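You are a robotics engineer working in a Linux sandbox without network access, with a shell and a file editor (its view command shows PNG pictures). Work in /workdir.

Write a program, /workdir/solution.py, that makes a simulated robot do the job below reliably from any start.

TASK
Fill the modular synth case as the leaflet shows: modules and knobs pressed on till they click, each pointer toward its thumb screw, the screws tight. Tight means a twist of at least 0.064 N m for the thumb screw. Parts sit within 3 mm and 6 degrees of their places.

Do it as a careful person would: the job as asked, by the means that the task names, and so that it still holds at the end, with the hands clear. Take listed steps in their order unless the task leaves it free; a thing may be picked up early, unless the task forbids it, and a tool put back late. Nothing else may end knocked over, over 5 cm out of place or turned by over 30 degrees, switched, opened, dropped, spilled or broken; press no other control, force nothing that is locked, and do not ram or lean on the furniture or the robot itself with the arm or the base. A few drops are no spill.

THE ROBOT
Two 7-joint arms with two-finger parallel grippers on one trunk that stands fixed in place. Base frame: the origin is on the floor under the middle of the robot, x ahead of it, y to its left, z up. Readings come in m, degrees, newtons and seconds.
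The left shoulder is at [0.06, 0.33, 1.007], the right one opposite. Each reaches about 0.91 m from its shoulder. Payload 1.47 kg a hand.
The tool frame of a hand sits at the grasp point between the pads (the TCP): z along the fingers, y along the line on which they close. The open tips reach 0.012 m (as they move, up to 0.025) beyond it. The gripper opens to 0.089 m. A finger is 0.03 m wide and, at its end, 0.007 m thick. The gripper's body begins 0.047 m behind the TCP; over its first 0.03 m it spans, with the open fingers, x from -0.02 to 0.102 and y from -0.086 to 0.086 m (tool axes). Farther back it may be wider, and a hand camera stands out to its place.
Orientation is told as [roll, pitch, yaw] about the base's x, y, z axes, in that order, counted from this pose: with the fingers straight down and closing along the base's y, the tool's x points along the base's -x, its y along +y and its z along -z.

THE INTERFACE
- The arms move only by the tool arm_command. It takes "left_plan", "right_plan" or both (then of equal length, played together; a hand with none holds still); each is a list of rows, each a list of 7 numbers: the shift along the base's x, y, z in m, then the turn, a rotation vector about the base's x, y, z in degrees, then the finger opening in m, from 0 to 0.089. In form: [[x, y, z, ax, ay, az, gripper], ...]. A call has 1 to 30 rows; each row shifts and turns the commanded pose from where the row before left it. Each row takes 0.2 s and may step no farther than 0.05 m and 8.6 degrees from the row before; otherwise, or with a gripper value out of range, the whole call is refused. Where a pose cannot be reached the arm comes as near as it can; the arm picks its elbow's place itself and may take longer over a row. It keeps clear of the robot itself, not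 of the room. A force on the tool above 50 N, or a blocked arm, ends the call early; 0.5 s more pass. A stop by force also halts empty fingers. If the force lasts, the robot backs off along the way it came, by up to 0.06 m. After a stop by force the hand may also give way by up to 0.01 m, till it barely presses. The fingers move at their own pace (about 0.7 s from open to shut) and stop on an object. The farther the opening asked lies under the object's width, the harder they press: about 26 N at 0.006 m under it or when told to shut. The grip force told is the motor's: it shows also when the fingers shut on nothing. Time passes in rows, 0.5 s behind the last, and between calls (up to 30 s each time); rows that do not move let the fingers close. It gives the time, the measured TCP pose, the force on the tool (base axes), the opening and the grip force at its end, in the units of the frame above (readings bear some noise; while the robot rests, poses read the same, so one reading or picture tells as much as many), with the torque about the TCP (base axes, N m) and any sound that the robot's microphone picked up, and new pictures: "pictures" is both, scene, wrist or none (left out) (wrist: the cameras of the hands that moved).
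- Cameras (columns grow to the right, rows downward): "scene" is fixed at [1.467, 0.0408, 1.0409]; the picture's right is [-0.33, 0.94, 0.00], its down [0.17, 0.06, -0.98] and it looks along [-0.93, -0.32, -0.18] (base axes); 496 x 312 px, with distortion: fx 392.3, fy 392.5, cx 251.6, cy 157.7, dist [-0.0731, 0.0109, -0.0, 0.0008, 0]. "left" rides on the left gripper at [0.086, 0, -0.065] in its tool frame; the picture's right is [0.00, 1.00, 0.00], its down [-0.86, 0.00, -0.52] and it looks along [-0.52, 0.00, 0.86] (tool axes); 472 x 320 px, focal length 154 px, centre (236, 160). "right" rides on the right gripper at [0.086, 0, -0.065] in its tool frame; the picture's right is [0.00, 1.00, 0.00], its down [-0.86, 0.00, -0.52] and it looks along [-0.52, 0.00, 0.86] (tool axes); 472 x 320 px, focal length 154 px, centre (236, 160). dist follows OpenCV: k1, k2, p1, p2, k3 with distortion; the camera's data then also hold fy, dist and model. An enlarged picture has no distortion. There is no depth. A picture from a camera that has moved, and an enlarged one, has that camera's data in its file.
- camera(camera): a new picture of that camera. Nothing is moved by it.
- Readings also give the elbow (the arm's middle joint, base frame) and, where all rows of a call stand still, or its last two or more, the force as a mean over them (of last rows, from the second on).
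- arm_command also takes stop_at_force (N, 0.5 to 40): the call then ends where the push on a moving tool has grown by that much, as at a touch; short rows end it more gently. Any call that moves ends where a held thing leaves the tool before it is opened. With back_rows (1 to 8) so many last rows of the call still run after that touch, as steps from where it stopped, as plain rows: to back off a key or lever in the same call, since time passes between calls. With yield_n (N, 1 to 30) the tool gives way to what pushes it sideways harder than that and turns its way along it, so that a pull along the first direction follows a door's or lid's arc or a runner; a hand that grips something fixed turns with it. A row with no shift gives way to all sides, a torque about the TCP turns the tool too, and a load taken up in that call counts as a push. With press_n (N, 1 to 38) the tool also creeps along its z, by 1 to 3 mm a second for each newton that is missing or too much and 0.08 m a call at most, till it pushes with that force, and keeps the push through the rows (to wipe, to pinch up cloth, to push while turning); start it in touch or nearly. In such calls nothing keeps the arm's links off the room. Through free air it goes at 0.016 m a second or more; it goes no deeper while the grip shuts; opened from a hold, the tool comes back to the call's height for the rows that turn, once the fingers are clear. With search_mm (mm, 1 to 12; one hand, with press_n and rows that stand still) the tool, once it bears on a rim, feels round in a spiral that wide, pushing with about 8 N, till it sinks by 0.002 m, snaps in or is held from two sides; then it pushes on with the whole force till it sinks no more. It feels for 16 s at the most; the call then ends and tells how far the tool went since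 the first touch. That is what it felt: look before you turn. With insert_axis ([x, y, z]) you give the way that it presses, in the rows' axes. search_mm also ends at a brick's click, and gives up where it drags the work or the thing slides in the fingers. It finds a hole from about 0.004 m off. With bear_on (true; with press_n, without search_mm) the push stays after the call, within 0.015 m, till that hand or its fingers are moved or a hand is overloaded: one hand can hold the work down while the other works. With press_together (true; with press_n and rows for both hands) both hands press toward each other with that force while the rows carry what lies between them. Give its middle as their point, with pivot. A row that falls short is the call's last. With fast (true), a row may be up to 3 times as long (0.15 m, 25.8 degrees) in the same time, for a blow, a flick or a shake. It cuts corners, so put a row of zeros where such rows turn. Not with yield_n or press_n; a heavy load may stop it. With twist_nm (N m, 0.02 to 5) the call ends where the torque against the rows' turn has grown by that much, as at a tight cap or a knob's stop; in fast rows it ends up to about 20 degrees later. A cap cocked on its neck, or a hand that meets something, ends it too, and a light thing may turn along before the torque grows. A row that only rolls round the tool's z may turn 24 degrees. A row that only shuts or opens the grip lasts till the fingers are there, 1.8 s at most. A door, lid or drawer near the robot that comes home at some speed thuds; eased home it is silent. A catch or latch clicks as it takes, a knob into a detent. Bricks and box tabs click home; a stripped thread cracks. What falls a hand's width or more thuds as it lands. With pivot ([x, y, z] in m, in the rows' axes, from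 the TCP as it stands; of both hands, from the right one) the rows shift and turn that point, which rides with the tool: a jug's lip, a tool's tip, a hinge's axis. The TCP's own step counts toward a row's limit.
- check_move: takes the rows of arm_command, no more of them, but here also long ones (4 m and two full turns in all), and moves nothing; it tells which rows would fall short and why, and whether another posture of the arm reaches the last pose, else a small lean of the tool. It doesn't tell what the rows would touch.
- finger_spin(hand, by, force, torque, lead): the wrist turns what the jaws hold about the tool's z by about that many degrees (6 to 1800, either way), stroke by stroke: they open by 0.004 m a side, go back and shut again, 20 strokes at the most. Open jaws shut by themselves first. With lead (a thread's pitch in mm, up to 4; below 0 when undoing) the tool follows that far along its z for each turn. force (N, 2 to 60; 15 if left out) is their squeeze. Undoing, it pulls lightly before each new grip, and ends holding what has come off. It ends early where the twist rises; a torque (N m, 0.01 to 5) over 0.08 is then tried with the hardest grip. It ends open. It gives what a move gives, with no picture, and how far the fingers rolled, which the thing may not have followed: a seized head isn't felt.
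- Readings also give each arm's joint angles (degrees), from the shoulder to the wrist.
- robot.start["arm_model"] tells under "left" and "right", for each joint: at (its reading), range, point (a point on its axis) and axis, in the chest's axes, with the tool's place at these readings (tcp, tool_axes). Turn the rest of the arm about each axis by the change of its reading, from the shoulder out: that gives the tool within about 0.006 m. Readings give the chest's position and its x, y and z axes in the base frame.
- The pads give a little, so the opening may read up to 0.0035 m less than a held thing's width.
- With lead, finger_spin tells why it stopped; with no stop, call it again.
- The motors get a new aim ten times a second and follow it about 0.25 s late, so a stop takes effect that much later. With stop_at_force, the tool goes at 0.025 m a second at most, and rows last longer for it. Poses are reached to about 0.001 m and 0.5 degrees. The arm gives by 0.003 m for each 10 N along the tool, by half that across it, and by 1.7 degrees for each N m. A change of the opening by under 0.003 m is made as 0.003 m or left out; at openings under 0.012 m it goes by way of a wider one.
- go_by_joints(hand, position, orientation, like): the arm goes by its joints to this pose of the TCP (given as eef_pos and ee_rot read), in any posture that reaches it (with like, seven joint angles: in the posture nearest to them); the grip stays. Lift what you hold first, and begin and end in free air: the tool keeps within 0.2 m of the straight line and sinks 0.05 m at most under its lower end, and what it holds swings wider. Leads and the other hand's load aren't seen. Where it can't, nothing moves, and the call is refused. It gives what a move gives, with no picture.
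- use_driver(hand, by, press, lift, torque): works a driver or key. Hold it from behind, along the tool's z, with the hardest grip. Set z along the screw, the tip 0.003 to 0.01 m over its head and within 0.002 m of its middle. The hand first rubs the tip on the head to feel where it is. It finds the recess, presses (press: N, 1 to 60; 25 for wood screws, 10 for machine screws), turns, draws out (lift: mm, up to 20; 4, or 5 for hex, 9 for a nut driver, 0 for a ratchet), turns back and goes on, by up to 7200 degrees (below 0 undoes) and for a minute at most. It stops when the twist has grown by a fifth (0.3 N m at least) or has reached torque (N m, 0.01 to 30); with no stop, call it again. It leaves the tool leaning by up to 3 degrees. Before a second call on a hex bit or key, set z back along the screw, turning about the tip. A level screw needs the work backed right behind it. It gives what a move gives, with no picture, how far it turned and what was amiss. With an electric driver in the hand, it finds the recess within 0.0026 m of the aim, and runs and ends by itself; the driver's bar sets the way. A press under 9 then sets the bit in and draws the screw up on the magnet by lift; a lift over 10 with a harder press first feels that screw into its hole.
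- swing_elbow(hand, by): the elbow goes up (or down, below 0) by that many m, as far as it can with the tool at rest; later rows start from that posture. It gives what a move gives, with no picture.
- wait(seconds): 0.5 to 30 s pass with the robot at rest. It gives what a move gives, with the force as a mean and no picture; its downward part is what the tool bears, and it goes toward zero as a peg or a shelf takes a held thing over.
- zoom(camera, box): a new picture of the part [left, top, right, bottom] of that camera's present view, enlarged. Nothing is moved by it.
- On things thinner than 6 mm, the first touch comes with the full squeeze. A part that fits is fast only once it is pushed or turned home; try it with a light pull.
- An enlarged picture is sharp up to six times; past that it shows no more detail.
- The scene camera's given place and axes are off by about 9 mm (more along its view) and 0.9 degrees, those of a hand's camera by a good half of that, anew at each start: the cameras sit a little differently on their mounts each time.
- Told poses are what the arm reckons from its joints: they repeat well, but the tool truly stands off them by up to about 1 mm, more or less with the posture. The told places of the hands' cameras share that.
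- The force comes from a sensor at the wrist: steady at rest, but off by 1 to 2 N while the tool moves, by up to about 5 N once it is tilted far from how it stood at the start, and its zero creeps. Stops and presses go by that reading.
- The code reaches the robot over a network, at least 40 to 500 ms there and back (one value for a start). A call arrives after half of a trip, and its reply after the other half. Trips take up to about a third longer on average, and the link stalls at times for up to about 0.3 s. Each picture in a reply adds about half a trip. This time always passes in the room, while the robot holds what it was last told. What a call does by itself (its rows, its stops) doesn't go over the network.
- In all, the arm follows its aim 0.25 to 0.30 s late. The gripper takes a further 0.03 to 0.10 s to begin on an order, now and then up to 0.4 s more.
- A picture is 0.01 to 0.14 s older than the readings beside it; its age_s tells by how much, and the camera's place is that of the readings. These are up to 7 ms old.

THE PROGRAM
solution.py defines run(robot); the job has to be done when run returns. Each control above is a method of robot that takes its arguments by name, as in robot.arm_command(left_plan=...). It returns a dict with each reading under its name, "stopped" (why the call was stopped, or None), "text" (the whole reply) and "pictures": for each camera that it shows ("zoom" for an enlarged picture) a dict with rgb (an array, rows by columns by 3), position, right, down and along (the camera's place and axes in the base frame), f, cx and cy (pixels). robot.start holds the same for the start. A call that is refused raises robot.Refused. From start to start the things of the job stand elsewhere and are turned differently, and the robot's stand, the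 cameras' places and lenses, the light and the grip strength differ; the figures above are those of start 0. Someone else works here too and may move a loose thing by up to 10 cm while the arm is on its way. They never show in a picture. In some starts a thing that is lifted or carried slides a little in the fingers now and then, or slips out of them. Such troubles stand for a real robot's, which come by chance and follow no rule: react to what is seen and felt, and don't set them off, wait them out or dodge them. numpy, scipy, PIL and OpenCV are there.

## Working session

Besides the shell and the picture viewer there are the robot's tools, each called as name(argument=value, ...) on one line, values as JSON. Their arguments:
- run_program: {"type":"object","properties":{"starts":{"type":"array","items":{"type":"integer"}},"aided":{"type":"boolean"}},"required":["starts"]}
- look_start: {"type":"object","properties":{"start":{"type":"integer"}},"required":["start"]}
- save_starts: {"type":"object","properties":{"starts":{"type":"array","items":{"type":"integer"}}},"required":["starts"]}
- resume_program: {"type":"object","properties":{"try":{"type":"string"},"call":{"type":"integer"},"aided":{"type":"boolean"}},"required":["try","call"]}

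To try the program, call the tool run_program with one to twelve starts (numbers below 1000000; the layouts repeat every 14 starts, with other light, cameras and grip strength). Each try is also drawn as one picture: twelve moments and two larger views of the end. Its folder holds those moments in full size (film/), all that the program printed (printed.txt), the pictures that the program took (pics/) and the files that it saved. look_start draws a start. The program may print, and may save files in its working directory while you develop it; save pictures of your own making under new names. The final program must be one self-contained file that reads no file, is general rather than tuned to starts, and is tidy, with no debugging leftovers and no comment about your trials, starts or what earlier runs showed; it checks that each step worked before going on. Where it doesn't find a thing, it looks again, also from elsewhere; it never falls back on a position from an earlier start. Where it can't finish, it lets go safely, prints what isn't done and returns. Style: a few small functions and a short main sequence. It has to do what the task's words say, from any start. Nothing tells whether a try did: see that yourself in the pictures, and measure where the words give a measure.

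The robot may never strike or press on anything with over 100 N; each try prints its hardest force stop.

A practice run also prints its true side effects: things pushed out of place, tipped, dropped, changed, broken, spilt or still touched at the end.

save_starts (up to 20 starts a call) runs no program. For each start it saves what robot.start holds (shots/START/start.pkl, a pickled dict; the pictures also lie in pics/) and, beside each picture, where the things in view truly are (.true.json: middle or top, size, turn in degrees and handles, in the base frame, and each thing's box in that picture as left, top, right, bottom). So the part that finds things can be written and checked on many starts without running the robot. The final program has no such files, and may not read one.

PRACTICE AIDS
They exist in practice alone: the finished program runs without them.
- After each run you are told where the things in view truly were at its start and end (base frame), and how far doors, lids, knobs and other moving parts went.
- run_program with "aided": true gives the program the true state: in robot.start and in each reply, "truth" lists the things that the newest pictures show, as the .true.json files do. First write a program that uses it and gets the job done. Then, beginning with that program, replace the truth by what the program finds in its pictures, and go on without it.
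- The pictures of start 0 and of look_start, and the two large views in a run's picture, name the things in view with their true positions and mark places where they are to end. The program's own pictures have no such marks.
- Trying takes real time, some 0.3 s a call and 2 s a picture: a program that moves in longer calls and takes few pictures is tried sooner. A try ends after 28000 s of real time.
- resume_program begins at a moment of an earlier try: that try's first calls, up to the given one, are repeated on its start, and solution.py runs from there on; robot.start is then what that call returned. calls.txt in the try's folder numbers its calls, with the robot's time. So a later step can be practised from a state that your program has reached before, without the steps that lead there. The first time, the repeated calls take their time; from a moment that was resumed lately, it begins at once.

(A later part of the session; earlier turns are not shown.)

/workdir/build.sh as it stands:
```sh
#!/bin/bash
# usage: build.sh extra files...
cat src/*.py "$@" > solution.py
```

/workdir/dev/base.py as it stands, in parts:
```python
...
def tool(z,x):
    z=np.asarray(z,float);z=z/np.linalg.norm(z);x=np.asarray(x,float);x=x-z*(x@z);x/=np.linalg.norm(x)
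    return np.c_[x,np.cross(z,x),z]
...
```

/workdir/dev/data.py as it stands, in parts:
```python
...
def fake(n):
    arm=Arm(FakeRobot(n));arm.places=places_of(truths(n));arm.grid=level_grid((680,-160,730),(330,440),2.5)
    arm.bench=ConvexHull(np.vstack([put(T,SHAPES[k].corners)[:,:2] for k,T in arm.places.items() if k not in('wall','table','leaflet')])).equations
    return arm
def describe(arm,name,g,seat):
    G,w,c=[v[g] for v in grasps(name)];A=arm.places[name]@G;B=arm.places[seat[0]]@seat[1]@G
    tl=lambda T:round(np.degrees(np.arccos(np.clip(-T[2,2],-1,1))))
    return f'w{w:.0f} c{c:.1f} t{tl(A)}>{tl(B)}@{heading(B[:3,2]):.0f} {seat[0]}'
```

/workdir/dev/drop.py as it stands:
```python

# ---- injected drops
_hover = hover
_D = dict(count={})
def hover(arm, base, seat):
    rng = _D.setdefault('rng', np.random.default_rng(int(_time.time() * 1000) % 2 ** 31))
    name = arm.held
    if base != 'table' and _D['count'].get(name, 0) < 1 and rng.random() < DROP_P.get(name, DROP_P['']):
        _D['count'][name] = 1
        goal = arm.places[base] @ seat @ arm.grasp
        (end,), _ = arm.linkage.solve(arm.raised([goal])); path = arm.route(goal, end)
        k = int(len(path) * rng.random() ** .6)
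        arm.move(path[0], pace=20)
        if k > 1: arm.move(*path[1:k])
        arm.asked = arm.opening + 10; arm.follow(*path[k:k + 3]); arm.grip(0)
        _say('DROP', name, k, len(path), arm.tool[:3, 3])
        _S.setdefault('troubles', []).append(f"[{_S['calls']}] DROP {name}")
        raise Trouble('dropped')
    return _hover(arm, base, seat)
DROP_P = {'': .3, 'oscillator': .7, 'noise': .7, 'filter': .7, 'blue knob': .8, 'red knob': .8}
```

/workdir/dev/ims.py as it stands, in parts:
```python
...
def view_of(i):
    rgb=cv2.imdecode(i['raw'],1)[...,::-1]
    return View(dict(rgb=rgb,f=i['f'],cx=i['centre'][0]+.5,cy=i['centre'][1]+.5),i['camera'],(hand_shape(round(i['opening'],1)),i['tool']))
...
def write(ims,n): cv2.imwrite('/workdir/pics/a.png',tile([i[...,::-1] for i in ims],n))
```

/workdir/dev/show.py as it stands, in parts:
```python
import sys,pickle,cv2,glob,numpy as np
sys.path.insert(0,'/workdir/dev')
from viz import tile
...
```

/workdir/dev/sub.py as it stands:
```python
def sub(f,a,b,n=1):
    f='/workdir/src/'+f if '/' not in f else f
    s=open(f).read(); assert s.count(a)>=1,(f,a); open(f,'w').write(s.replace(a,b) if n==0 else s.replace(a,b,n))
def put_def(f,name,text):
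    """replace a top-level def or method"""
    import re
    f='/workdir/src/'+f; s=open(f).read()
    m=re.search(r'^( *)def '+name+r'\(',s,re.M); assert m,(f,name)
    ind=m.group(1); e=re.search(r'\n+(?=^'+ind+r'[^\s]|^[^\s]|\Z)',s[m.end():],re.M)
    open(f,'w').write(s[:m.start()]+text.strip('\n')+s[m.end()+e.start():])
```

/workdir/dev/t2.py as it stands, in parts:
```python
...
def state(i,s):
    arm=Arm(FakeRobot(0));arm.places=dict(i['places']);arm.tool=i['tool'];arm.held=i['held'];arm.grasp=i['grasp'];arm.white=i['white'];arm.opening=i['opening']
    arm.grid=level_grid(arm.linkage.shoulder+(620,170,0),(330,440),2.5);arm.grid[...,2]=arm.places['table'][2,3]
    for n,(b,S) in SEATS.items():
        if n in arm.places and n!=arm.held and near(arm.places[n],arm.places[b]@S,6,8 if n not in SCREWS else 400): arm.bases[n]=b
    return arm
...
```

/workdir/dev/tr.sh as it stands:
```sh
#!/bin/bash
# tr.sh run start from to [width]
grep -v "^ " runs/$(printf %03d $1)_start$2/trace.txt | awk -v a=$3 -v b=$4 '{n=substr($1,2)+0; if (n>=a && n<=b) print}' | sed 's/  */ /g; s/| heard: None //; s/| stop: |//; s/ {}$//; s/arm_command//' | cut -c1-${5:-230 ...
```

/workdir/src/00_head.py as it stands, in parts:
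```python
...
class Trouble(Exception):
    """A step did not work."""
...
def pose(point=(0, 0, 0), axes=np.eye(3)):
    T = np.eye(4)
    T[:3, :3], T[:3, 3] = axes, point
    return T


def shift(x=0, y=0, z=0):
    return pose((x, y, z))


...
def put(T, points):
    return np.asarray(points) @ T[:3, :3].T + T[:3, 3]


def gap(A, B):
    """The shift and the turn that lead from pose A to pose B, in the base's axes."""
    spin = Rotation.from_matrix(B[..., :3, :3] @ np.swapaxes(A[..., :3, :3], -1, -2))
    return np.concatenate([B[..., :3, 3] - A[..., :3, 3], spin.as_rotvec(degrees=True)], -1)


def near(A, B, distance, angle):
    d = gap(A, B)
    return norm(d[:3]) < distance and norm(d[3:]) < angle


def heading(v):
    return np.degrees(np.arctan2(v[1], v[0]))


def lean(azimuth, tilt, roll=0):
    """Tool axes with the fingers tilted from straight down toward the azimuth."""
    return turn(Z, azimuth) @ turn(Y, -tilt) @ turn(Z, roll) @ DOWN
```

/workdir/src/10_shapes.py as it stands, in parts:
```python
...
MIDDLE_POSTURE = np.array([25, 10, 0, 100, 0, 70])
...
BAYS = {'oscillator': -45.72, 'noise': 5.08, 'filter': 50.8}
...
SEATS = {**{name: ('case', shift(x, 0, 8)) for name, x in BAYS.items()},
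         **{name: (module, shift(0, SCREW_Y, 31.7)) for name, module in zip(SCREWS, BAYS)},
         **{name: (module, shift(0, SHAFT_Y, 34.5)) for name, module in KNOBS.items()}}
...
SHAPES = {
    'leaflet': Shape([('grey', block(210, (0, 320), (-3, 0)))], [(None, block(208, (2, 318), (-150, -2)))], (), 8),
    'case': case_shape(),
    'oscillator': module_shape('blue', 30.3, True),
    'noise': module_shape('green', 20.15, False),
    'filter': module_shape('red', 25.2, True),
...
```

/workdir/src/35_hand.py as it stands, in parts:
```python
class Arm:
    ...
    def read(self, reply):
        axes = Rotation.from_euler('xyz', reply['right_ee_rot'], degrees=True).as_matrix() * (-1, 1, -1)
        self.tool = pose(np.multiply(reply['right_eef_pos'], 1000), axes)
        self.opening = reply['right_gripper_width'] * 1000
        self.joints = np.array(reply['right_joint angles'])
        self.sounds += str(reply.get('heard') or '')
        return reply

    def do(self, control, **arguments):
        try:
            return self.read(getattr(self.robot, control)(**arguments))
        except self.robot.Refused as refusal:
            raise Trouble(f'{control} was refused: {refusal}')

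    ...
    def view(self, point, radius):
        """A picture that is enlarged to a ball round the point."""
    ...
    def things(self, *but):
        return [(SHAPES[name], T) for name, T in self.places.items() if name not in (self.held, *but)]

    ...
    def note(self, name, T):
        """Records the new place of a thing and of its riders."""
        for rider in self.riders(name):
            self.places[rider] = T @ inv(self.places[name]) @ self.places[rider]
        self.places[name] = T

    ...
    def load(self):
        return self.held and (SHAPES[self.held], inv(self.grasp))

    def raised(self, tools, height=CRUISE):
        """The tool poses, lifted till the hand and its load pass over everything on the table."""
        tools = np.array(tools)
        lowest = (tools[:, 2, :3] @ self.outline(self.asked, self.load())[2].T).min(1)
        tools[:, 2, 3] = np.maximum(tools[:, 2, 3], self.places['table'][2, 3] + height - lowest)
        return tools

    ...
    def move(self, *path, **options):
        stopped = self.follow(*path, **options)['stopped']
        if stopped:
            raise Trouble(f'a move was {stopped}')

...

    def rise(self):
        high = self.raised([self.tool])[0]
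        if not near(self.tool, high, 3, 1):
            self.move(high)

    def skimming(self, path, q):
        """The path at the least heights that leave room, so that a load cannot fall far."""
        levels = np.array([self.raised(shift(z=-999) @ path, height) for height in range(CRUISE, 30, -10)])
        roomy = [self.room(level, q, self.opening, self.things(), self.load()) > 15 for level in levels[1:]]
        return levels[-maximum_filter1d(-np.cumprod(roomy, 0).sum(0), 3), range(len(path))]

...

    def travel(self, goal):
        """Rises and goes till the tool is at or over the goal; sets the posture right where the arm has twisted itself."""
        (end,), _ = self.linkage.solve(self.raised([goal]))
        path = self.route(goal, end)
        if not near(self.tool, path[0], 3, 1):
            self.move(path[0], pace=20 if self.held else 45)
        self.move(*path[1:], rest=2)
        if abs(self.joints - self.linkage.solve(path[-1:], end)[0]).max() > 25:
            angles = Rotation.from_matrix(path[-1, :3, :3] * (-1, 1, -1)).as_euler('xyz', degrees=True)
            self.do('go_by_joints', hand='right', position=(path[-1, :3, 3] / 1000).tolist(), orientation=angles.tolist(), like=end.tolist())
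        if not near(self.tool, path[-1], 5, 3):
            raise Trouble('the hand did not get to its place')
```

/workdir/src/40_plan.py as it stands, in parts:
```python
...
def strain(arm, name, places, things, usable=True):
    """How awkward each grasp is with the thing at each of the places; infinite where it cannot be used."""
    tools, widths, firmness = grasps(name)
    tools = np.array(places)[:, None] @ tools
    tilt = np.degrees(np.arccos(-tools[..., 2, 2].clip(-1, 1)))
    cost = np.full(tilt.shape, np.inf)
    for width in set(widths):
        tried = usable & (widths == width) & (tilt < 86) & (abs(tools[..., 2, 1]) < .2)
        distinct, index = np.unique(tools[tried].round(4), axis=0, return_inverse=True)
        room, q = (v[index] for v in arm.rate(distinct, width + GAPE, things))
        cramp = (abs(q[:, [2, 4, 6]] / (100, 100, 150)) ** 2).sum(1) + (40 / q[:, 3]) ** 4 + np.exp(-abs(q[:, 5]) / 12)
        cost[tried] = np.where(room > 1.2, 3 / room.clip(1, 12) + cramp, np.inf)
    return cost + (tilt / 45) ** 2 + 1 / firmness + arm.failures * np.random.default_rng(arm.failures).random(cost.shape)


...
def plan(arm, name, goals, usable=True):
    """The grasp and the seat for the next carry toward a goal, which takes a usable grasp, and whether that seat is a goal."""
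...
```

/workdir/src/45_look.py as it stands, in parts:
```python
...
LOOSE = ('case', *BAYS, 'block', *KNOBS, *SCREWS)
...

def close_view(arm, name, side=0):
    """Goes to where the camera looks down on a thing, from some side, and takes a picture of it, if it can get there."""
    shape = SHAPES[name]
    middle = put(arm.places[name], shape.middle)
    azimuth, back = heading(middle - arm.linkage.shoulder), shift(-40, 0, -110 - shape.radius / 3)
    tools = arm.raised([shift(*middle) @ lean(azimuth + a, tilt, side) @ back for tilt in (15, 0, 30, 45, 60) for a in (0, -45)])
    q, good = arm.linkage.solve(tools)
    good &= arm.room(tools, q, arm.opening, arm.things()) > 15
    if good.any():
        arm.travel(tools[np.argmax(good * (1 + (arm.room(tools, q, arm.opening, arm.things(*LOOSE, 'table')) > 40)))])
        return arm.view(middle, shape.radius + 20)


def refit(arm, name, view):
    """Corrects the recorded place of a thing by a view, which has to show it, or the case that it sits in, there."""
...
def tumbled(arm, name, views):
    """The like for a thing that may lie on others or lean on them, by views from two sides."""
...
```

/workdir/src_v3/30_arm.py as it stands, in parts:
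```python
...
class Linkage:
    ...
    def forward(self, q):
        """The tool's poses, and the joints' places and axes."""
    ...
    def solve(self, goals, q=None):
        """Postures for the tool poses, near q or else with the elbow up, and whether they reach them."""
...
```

```bash
cd /workdir && ls runs/024_start16; sed -n 1,3p runs/024_start16/calls.txt | cut -c1-400; sed -n 245,262p runs/024_start16/calls.txt | cut -c1-200;  dev/tr.sh 24 16 236 262 250
```

```text
calls.txt
film
film.png
ims.pkl
pics
printed.txt
solution.py
surveys.pkl
trace.txt
1 3.8 s arm_command
2 5.4 s arm_command
3 12.3 s arm_command
245 463.2 s zoom
246 470.3 s arm_command
247 471.7 s arm_command
248 474.3 s go_by_joints
249 474.4 s zoom
250 478.4 s arm_command
251 478.6 s zoom
252 482.5 s arm_command
253 482.6 s zoom
254 486.2 s arm_command
255 486.3 s zoom
256 493.3 s arm_command
257 494.3 s arm_command
258 494.5 s zoom
259 497.7 s arm_command
260 497.8 s zoom
261 499.1 s arm_command
262 500.3 s arm_command
[239 t452] fit 119 screw 1 0.41 [ 497. -279.3 739.4] d [ -2.8 0.5 -0. -0. 0. 167. ]
[241 t456] fit 120 screw 1 0.34 [ 497.5 -280.6 739.4] d [-2.3 -0.8 -0. 0. -0. 38.6]
[243 t460] fit 121 screw 1 0.43 [866.2 -64.3 776.5] d [ -1.1 0.5 -2.6 -38.7 -82. 20.8]
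[245 t463] fit 122 screw 1 0.36 [869.3 -64.1 779.2] d [ 2. 0.7 0. -0. -0. -179.6]
[248 t472] SWING [106. 39. -87. 156. -49. 28. 133.] [ 20. 3. -1. 152. -79. 62. 151.] dev 107.0 room -3.0 leaf 40.0
[248 t474] * go_by_joints {} | stop: F [0.3, -0.2, -0.3] T [0.01, 0.05, -0.04] p [0.4273, -0.3945, 0.8393] w 0.0211 q [20.8, 2.3, -2.3, 152.6, -79.2, 61.5, 151.2]
[249 t474] fit 123 screw 1 0.23 [ 501.1 -510.3 739.4] d [ 28.8 -5.5 -0. 0. 0. -102.7]
[251 t478] fit 124 screw 1 0.24 [ 500.9 -508.6 739.5] d [28.6 -3.8 0. 0. -0. 0.3]
[253 t482] fit 125 screw 1 0.44 [373. 96.7 736.9] d [ 20.7 11.5 -2.6 -50.1 79.5 -49.9]
[255 t486] fit 126 screw 1 0.34 [374.9 103.3 739.5] d [22.6 18.1 0.1 -0. -0. 77.5]
[258 t494] fit 127 screw 1 no candidate
[260 t498] fit 128 screw 1 no candidate
[260 t498] !! TROUBLE the screw 1 was not found
[260 t498] recover q [ 13. -14. -13. 161. -76. 47. 73.]
[261 t499] let_go q [ 13. -14. -13. 161. -76. 47. 74.]
[262 t500] *  {'yield_n': 2} | stop: F [0.0, -0.5, -0.4] T [0.04, 0.02, 0.01] p [0.3894, -0.4459, 0.8469] w 0.0211 q [12.8, -14.0, -13.3, 160.7, -76.3, 46.7, 73.5]
```

```bash
cd /workdir && python - <<'E'
import sys; sys.path.insert(0,'/workdir/dev')
from sub import *
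put_def('35_hand.py','route','''
    def route(self, goal):
        """Tool poses and postures along the short way of the joints to the goal, or round by the middle, high enough to be free."""
        (end,), _ = self.linkage.solve(self.raised([goal]))
        steps = max(abs(end - self.joints).max() / 7, norm(gap(self.tool, goal)[:2]) / (18 if self.held else 40))
        t = np.linspace(0, 1, int(steps) + 3)[:, None]
        detour = np.r_[MIDDLE_POSTURE - (self.joints + end)[:6] / 2, 0]
        for share in (0, .4, .8, 1.2):
            q = self.joints + t * (end - self.joints) + share * 4 * t * (1 - t) * detour
            path = self.raised([self.tool, *self.linkage.forward(q[1:-1])[0], goal])
            room = self.room(path, q, self.opening, self.things(), self.load())
            if room.min() > min(12, room[0] - 2, room[-1] - 2):
                return self.skimming(path, q) if self.held else path, q
        raise Trouble('there is no free way')

    def untwist(self, tool, posture):
        """Sets the posture right where the arm has strayed from it on its way to the tool pose."""
        (posture,), _ = self.linkage.solve(tool[None], posture)
        if abs(self.joints - posture).max() > 25:
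            angles = Rotation.from_matrix(tool[:3, :3] * (-1, 1, -1)).as_euler('xyz', degrees=True)
            with suppress(Trouble):
                self.do('go_by_joints', hand='right', position=(tool[:3, 3] / 1000).tolist(), orientation=angles.tolist(), like=posture.tolist())
''')
put_def('35_hand.py','travel','''
    def travel(self, goal):
        """Rises and goes, leg by leg, till the tool is at or over the goal."""
        path, q = self.route(goal)
        if not near(self.tool, path[0], 3, 1):
            self.move(path[0], pace=20 if self.held else 45)
        for leg in np.array_split(range(1, len(path)), 1 + abs(np.diff(q, axis=0)).max(1).sum() // 50):
            self.move(*path[leg], rest=2)
            self.untwist(path[leg[-1]], q[leg[-1]])
        if not near(self.tool, path[-1], 5, 3):
            raise Trouble('the hand did not get to its place')
''')
put_def('45_look.py','close_view','''
def close_view(arm, name, side=0):
    """Goes to where the camera looks down on a thing, from some side, and takes a picture of it, if it can get there."""
    shape = SHAPES[name]
    middle = put(arm.places[name], shape.middle)
    azimuth, back = heading(middle - arm.linkage.shoulder), shift(-40, 0, -110 - shape.radius / 3)
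    tools = arm.raised([shift(*middle) @ lean(azimuth + a, tilt, side) @ back for tilt in (15, 0, 30, -15, 45, 60) for a in (0, -45)])
    q, good = arm.linkage.solve(tools)
    good &= arm.room(tools, q, arm.opening, arm.things()) > 15
    if good.any():
        roomy = arm.room(tools, q, arm.opening, arm.things(*LOOSE, 'table')) > 40
        arm.travel(tools[np.argmax(good * (1 + 2 * roomy + (q[:, 3] < 155)))])
        return arm.view(middle, shape.radius + 20)
''')
sub('40_plan.py',"(abs(tools[..., 2, 1]) < .2)","(abs(tools[..., 2, 1]) < (.7 if name in BAYS else .2))")
s=open('/workdir/src/35_hand.py').read()
i=s.index('    def rise(self)');j=s.index('    def skimming')
open('/workdir/src/35_hand.py','w').write(s[:i]+s[j:])
sub('/workdir/dev/drop.py',"(end,), _ = arm.linkage.solve(arm.raised([goal])); path = arm.route(goal, end)","path, _ = arm.route(goal)")
E
grep -n "rise(" src/*.py dev/trace.py dev/drop.py; cat > dev/t8.py <<'E'
from t2 import *
for s,ns in ((17,(51,52)),(22,(51,52)),(25,(58,59))):
    I=[ims(24,s)[n] for n in ns];arm=state(I[0],s);arm.bases={};V=[view_of(i) for i in I];arm.bench=fake(s%14).bench
    T,sh=tumbled(arm,'oscillator',V);arm.note('oscillator',T);t=time.time()
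    r=plan(arm,'oscillator',[SEATS['oscillator']]);print(s,r and describe(arm,'oscillator',r[0],r[1]),time.time()-t)
E
cd dev && python t8.py
```

```text
17 w12 c0.6 t43>10@2 case 3.6338703632354736
22 w26 c0.7 t19>5@-13 case 0.09148073196411133
25 w26 c0.8 t6>0@-177 case 0.1068882942199707
```

```bash
cd /workdir && ./build.sh dev/trace.py dev/drop.py && python -c "import solution"
```

```text
(no output)
```

run_program(starts=[14,16,17,20,22,25])

```text
start 14: the program ran to its end; ended at 1274 s after 615 calls; force stops 0; side effects: none; picture: runs/025_start14/film.png
truly, at the start (base frame, m): modular synth case middle [0.758, -0.198, 0.752], turned -63.0 degrees; oscillator module middle [0.587, -0.245, 0.756], turned -178.0 degrees; noise module middle [0.921, -0.282, 0.756], turned 174.0 degrees; filter module middle [0.479, -0.23, 0.756], turned -155.0 degrees; thumb screw middle [0.628, -0.421, 0.738], turned -29.0 degrees; thumb screw middle [0.679, -0.392, 0.738], turned 66.0 degrees; thumb screw middle [0.578, -0.42, 0.738], turned 106.0 degrees; blue knob middle [0.499, -0.454, 0.738], turned 6.0 degrees; red knob middle [0.422, -0.411, 0.738], turned -91.0 degrees; screw block middle [0.525, -0.372, 0.738], turned 180.0 degrees; modular synth leaflet middle [0.693, -0.582, 0.863], turned -180.0 degrees
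truly, at the end (base frame, m): modular synth case middle [0.759, -0.198, 0.752], turned -63.0 degrees; oscillator module middle [0.738, -0.157, 0.764], turned -63.0 degrees; noise module middle [0.761, -0.202, 0.764], turned -63.0 degrees; filter module middle [0.782, -0.243, 0.764], turned -63.0 degrees; thumb screw middle [0.56, -0.373, 0.748], turned 55.0 degrees; thumb screw middle [0.519, -0.457, 0.738], turned 36.0 degrees; thumb screw middle [0.524, -0.373, 0.748], turned 61.0 degrees; blue knob middle [0.497, -0.455, 0.738], turned 4.0 degrees; red knob middle [0.422, -0.411, 0.738], turned -91.0 degrees; screw block middle [0.525, -0.373, 0.738], turned -180.0 degrees
Stopped, as no grasp takes the screw 3 there. Not done: screw 1, screw 2, screw 3, blue knob, red knob
{'oscillator': [-0.1, -0.1, -0.3], 'noise': [-0.1, -0.1, -0.0], 'filter': [-0.1, -0.2, 0.2]}
troubles: ['[45] DROP oscillator', '[45] dropped', '[59] the hand did not get to its place', '[114] the hand did not get to its place', '[170] the hand did not get to its place', '[357] DROP filter', '[357] dropped', '[528] DROP screw 3', '[528] dropped', '[560] no grasp takes the screw 3 there', '[570] no grasp takes the screw 3 there', '[580] no grasp takes the screw 3 there', '[590] no grasp takes the screw 3 there', '[600] no grasp takes the screw 3 there', '[610] no grasp takes the screw 3 there'] clock 1273.5 calls 615

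start 16: the program ran to its end; ended at 446 s after 232 calls; force stops 0; side effects: none; picture: runs/025_start16/film.png
truly, at the start (base frame, m): modular synth case middle [0.776, -0.121, 0.752], turned -180.0 degrees; oscillator module middle [0.617, 0.033, 0.756], turned -167.0 degrees; noise module middle [0.74, -0.263, 0.75], turned 90.0 degrees; filter module middle [0.502, 0.093, 0.756], turned -146.0 degrees; thumb screw middle [0.502, -0.28, 0.738], turned 21.0 degrees; thumb screw middle [0.606, -0.133, 0.738], turned -29.0 degrees; thumb screw middle [0.44, -0.231, 0.738], turned 97.0 degrees; blue knob middle [0.608, -0.268, 0.738], turned 128.0 degrees; red knob middle [0.57, -0.082, 0.738], turned 95.0 degrees; screw block middle [0.525, -0.222, 0.738], turned 180.0 degrees; modular synth leaflet middle [0.709, -0.43, 0.863], turned 179.0 degrees
truly, at the end (base frame, m): modular synth case middle [0.776, -0.121, 0.752], turned -180.0 degrees; oscillator module middle [0.735, -0.016, 0.776], turned -175.0 degrees; noise module middle [0.74, -0.263, 0.75], turned 90.0 degrees; filter module middle [0.502, 0.093, 0.756], turned -146.0 degrees; thumb screw middle [0.502, -0.28, 0.738], turned 21.0 degrees; thumb screw middle [0.606, -0.133, 0.738], turned -29.0 degrees; thumb screw middle [0.44, -0.231, 0.738], turned 97.0 degrees; blue knob middle [0.608, -0.268, 0.738], turned 128.0 degrees; red knob middle [0.57, -0.082, 0.738], turned 95.0 degrees; screw block middle [0.525, -0.222, 0.738], turned 180.0 degrees; modular synth leaflet middle [0.709, -0.43, 0.863], turned 179.0 degrees
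Stopped, as the hand met something on its way to the oscillator. Not done: oscillator, noise, filter, screw 1, screw 2, screw 3, blue knob, red knob
None
troubles: ['[45] DROP oscillator', '[45] dropped', '[81] the case was not found', '[143] the hand met something on its way to the oscillator', '[164] the hand met something on its way to the oscillator', '[184] the hand met something on its way to the oscillator', '[205] the hand met something on its way to the oscillator', '[225] the hand met something on its way to the oscillator'] clock 445.5 calls 232

start 17: the program ran to its end; ended at 1375 s after 562 calls; force stops 1, the hardest at 50 N; side effects: none; picture: runs/025_start17/film.png
truly, at the start (base frame, m): modular synth case middle [0.741, -0.107, 0.752], turned 2.0 degrees; oscillator module middle [0.569, -0.068, 0.756], turned -177.0 degrees; noise module middle [0.71, -0.235, 0.75], turned 87.0 degrees; filter module middle [0.489, -0.065, 0.756], turned -176.0 degrees; thumb screw middle [0.832, -0.312, 0.738], turned -153.0 degrees; thumb screw middle [0.56, -0.341, 0.738], turned -165.0 degrees; thumb screw middle [0.471, -0.328, 0.738], turned -176.0 degrees; blue knob middle [0.441, -0.37, 0.738], turned 97.0 degrees; red knob middle [0.722, -0.298, 0.738], turned 63.0 degrees; modular synth leaflet middle [0.69, -0.484, 0.863], turned 180.0 degrees; screw block middle [0.525, -0.272, 0.738], turned 180.0 degrees
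truly, at the end (base frame, m): modular synth case middle [0.741, -0.107, 0.752], turned 2.0 degrees; oscillator module middle [0.696, -0.109, 0.764], turned 2.0 degrees; noise module middle [0.754, -0.124, 0.777], turned -75.0 degrees; filter module middle [0.489, -0.065, 0.756], turned -176.0 degrees; thumb screw middle [0.832, -0.312, 0.738], turned -153.0 degrees; thumb screw middle [0.56, -0.341, 0.738], turned -165.0 degrees; thumb screw middle [0.471, -0.328, 0.738], turned -176.0 degrees; blue knob middle [0.441, -0.37, 0.738], turned 97.0 degrees; red knob middle [0.722, -0.298, 0.738], turned 63.0 degrees; screw block middle [0.525, -0.272, 0.738], turned 180.0 degrees; modular synth leaflet middle [0.689, -0.491, 0.863], turned -179.0 degrees
Stopped, as the hand met something on its way to the noise. Not done: noise, filter, screw 1, screw 2, screw 3, blue knob, red knob
{'oscillator': [-0.1, -0.0, 0.2]}
troubles: ['[62] the oscillator is no longer where it was', '[107] DROP oscillator', '[107] dropped', '[120] the hand did not get to its place', '[153] a move was stopped in row 9 : the force on the tool passed its limit at 50 N (the readings are from after the stop)', '[234] DROP noise', '[234] dropped', '[271] the case was not found', '[311] the hand met something on its way to the noise', '[372] the hand met something on its way to the noise', '[436] the hand met something on its way to the noise', '[497] the hand met something on its way to the noise', '[556] the hand met something on its way to the noise'] clock 1374.8 calls 562

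start 20: the program ran to its end; ended at 1295 s after 578 calls; force stops 0; side effects: none; picture: runs/025_start20/film.png
truly, at the start (base frame, m): modular synth case middle [0.748, -0.2, 0.752], turned -168.0 degrees; oscillator module middle [0.553, -0.169, 0.756], turned 177.0 degrees; noise module middle [0.929, -0.27, 0.756], turned 180.0 degrees; filter module middle [0.491, 0.006, 0.756], turned 157.0 degrees; thumb screw middle [0.532, -0.349, 0.738], turned -129.0 degrees; thumb screw middle [0.578, -0.329, 0.738], turned 161.0 degrees; thumb screw middle [0.718, -0.078, 0.738], turned -29.0 degrees; blue knob middle [0.703, -0.348, 0.738], turned -123.0 degrees; red knob middle [0.419, -0.259, 0.738], turned 69.0 degrees; screw block middle [0.525, -0.272, 0.738], turned 180.0 degrees; modular synth leaflet middle [0.69, -0.484, 0.863], turned 180.0 degrees
truly, at the end (base frame, m): modular synth case middle [0.696, -0.16, 0.752], turned -169.0 degrees; oscillator module middle [0.741, -0.151, 0.764], turned -169.0 degrees; noise module middle [0.691, -0.16, 0.764], turned -169.0 degrees; filter module middle [0.646, -0.17, 0.765], turned -169.0 degrees; thumb screw middle [0.489, -0.272, 0.748], turned -55.0 degrees; thumb screw middle [0.567, -0.303, 0.738], turned -72.0 degrees; thumb screw middle [0.525, -0.272, 0.748], turned 93.0 degrees; blue knob middle [0.703, -0.348, 0.738], turned -123.0 degrees; red knob middle [0.419, -0.259, 0.738], turned 69.0 degrees; screw block middle [0.525, -0.272, 0.738], turned -180.0 degrees; modular synth leaflet middle [0.69, -0.484, 0.863], turned 180.0 degrees
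Stopped, as no grasp takes the screw 1 there. Not done: screw 1, screw 2, screw 3, blue knob, red knob
{'oscillator': [-0.5, -0.4, -0.2], 'noise': [-0.1, 0.1, 0.0], 'filter': [0.3, -0.1, -0.2]}
troubles: ['[78] DROP noise', '[78] dropped', '[93] the noise is no longer where it was', '[151] DROP filter', '[151] dropped', '[229] a move was stopped in row 7 : the held thing left the tool', '[311] DROP screw 2', '[311] dropped', '[381] a move was stopped in row 8 : the held thing left the tool', '[437] a move was stopped in row 4 : the held thing left the tool', '[512] no grasp takes the screw 1 there', '[522] no grasp takes the screw 1 there', '[532] no grasp takes the screw 1 there', '[542] no grasp takes the screw 1 there', '[552] no grasp takes the screw 1 there', '[563] no grasp takes the screw 1 there', '[573] no grasp takes the screw 1 there'] clock 1295.2 calls 578

start 22: the program ran to its end; ended at 1260 s after 615 calls; force stops 0; side effects: none; picture: runs/025_start22/film.png
truly, at the start (base frame, m): modular synth case middle [0.726, -0.079, 0.752], turned 77.0 degrees; oscillator module middle [0.583, -0.073, 0.756], turned 176.0 degrees; noise module middle [0.87, -0.296, 0.75], turned 112.0 degrees; filter module middle [0.458, -0.156, 0.756], turned 170.0 degrees; thumb screw middle [0.556, 0.036, 0.738], turned 178.0 degrees; thumb screw middle [0.632, -0.282, 0.738], turned -8.0 degrees; thumb screw middle [0.761, -0.349, 0.738], turned -48.0 degrees; blue knob middle [0.726, -0.268, 0.738], turned 171.0 degrees; red knob middle [0.626, -0.339, 0.738], turned 124.0 degrees; modular synth leaflet middle [0.7, -0.484, 0.863], turned 180.0 degrees; screw block middle [0.525, -0.272, 0.738], turned 180.0 degrees
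truly, at the end (base frame, m): modular synth case middle [0.727, -0.079, 0.752], turned 77.0 degrees; oscillator module middle [0.716, -0.124, 0.764], turned 77.0 degrees; noise module middle [0.728, -0.074, 0.765], turned 77.0 degrees; filter module middle [0.738, -0.03, 0.765], turned 77.0 degrees; thumb screw middle [0.561, -0.275, 0.748], turned -171.0 degrees; thumb screw middle [0.54, -0.27, 0.754], turned -128.0 degrees; thumb screw middle [0.525, -0.275, 0.748], turned 117.0 degrees; blue knob middle [0.726, -0.268, 0.738], turned 171.0 degrees; red knob middle [0.626, -0.339, 0.738], turned 124.0 degrees; screw block middle [0.525, -0.274, 0.738], turned 179.0 degrees; modular synth leaflet middle [0.7, -0.484, 0.863], turned 180.0 degrees
Stopped, as no grasp takes the screw 3 there. Not done: screw 1, screw 2, screw 3, blue knob, red knob
{'oscillator': [-0.1, -0.2, -0.4], 'noise': [-0.0, 0.5, -0.5], 'filter': [-0.3, -0.4, -0.1]}
troubles: ['[46] DROP oscillator', '[46] dropped', '[99] the oscillator did not click', '[148] the noise is no longer where it was', '[224] DROP noise', '[224] dropped', '[368] DROP screw 1', '[368] dropped', '[527] DROP screw 3', '[527] dropped', '[560] no grasp takes the screw 3 there', '[570] no grasp takes the screw 3 there', '[580] no grasp takes the screw 3 there', '[590] no grasp takes the screw 3 there', '[600] no grasp takes the screw 3 there', '[610] no grasp takes the screw 3 there'] clock 1259.9 calls 615

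start 25: the program ran to its end; ended at 1306 s after 706 calls; force stops 0; side effects: module screw1 on the floor; picture: runs/025_start25/film.png
truly, at the start (base frame, m): modular synth case middle [0.687, -0.316, 0.752], turned 88.0 degrees; oscillator module middle [0.671, -0.089, 0.756], turned -177.0 degrees; noise module middle [0.882, -0.22, 0.75], turned 51.0 degrees; filter module middle [0.545, -0.163, 0.756], turned -179.0 degrees; thumb screw middle [0.432, -0.412, 0.738], turned 162.0 degrees; thumb screw middle [0.498, -0.425, 0.738], turned 116.0 degrees; thumb screw middle [0.552, -0.31, 0.738], turned -13.0 degrees; blue knob middle [0.545, -0.431, 0.738], turned -17.0 degrees; red knob middle [0.546, -0.272, 0.738], turned 171.0 degrees; screw block middle [0.525, -0.372, 0.738], turned 180.0 degrees; modular synth leaflet middle [0.705, -0.57, 0.863], turned 178.0 degrees
truly, at the end (base frame, m): modular synth case middle [0.687, -0.316, 0.752], turned 88.0 degrees; oscillator module middle [0.685, -0.362, 0.764], turned 89.0 degrees; noise module middle [0.687, -0.311, 0.765], turned 88.0 degrees; filter module middle [0.688, -0.266, 0.764], turned 89.0 degrees; thumb screw middle [-0.443, -0.352, 0.008], turned -81.0 degrees; thumb screw middle [0.561, -0.372, 0.748], turned 111.0 degrees; thumb screw middle [0.552, -0.31, 0.738], turned -13.0 degrees; blue knob middle [0.545, -0.431, 0.738], turned -17.0 degrees; red knob middle [0.546, -0.272, 0.738], turned 171.0 degrees; screw block middle [0.525, -0.372, 0.738], turned 180.0 degrees
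Stopped, as the screw 2 was not found. Not done: screw 1, screw 2, screw 3, blue knob, red knob
{'oscillator': [-0.1, -0.0, 0.2], 'noise': [0.8, 0.1, 0.0], 'filter': [-0.1, -0.2, 0.4]}
troubles: ['[45] DROP oscillator', '[45] dropped', '[58] the hand did not get to its place', '[70] the hand did not get to its place', '[130] DROP noise', '[130] dropped', '[197] the filter is no longer where it was', '[334] DROP screw 2', '[334] dropped', '[399] the screw 2 was not found', '[459] the screw 2 was not found', '[517] the screw 2 was not found', '[578] the screw 2 was not found', '[640] the screw 2 was not found', '[699] the screw 2 was not found'] clock 1305.7 calls 706
```

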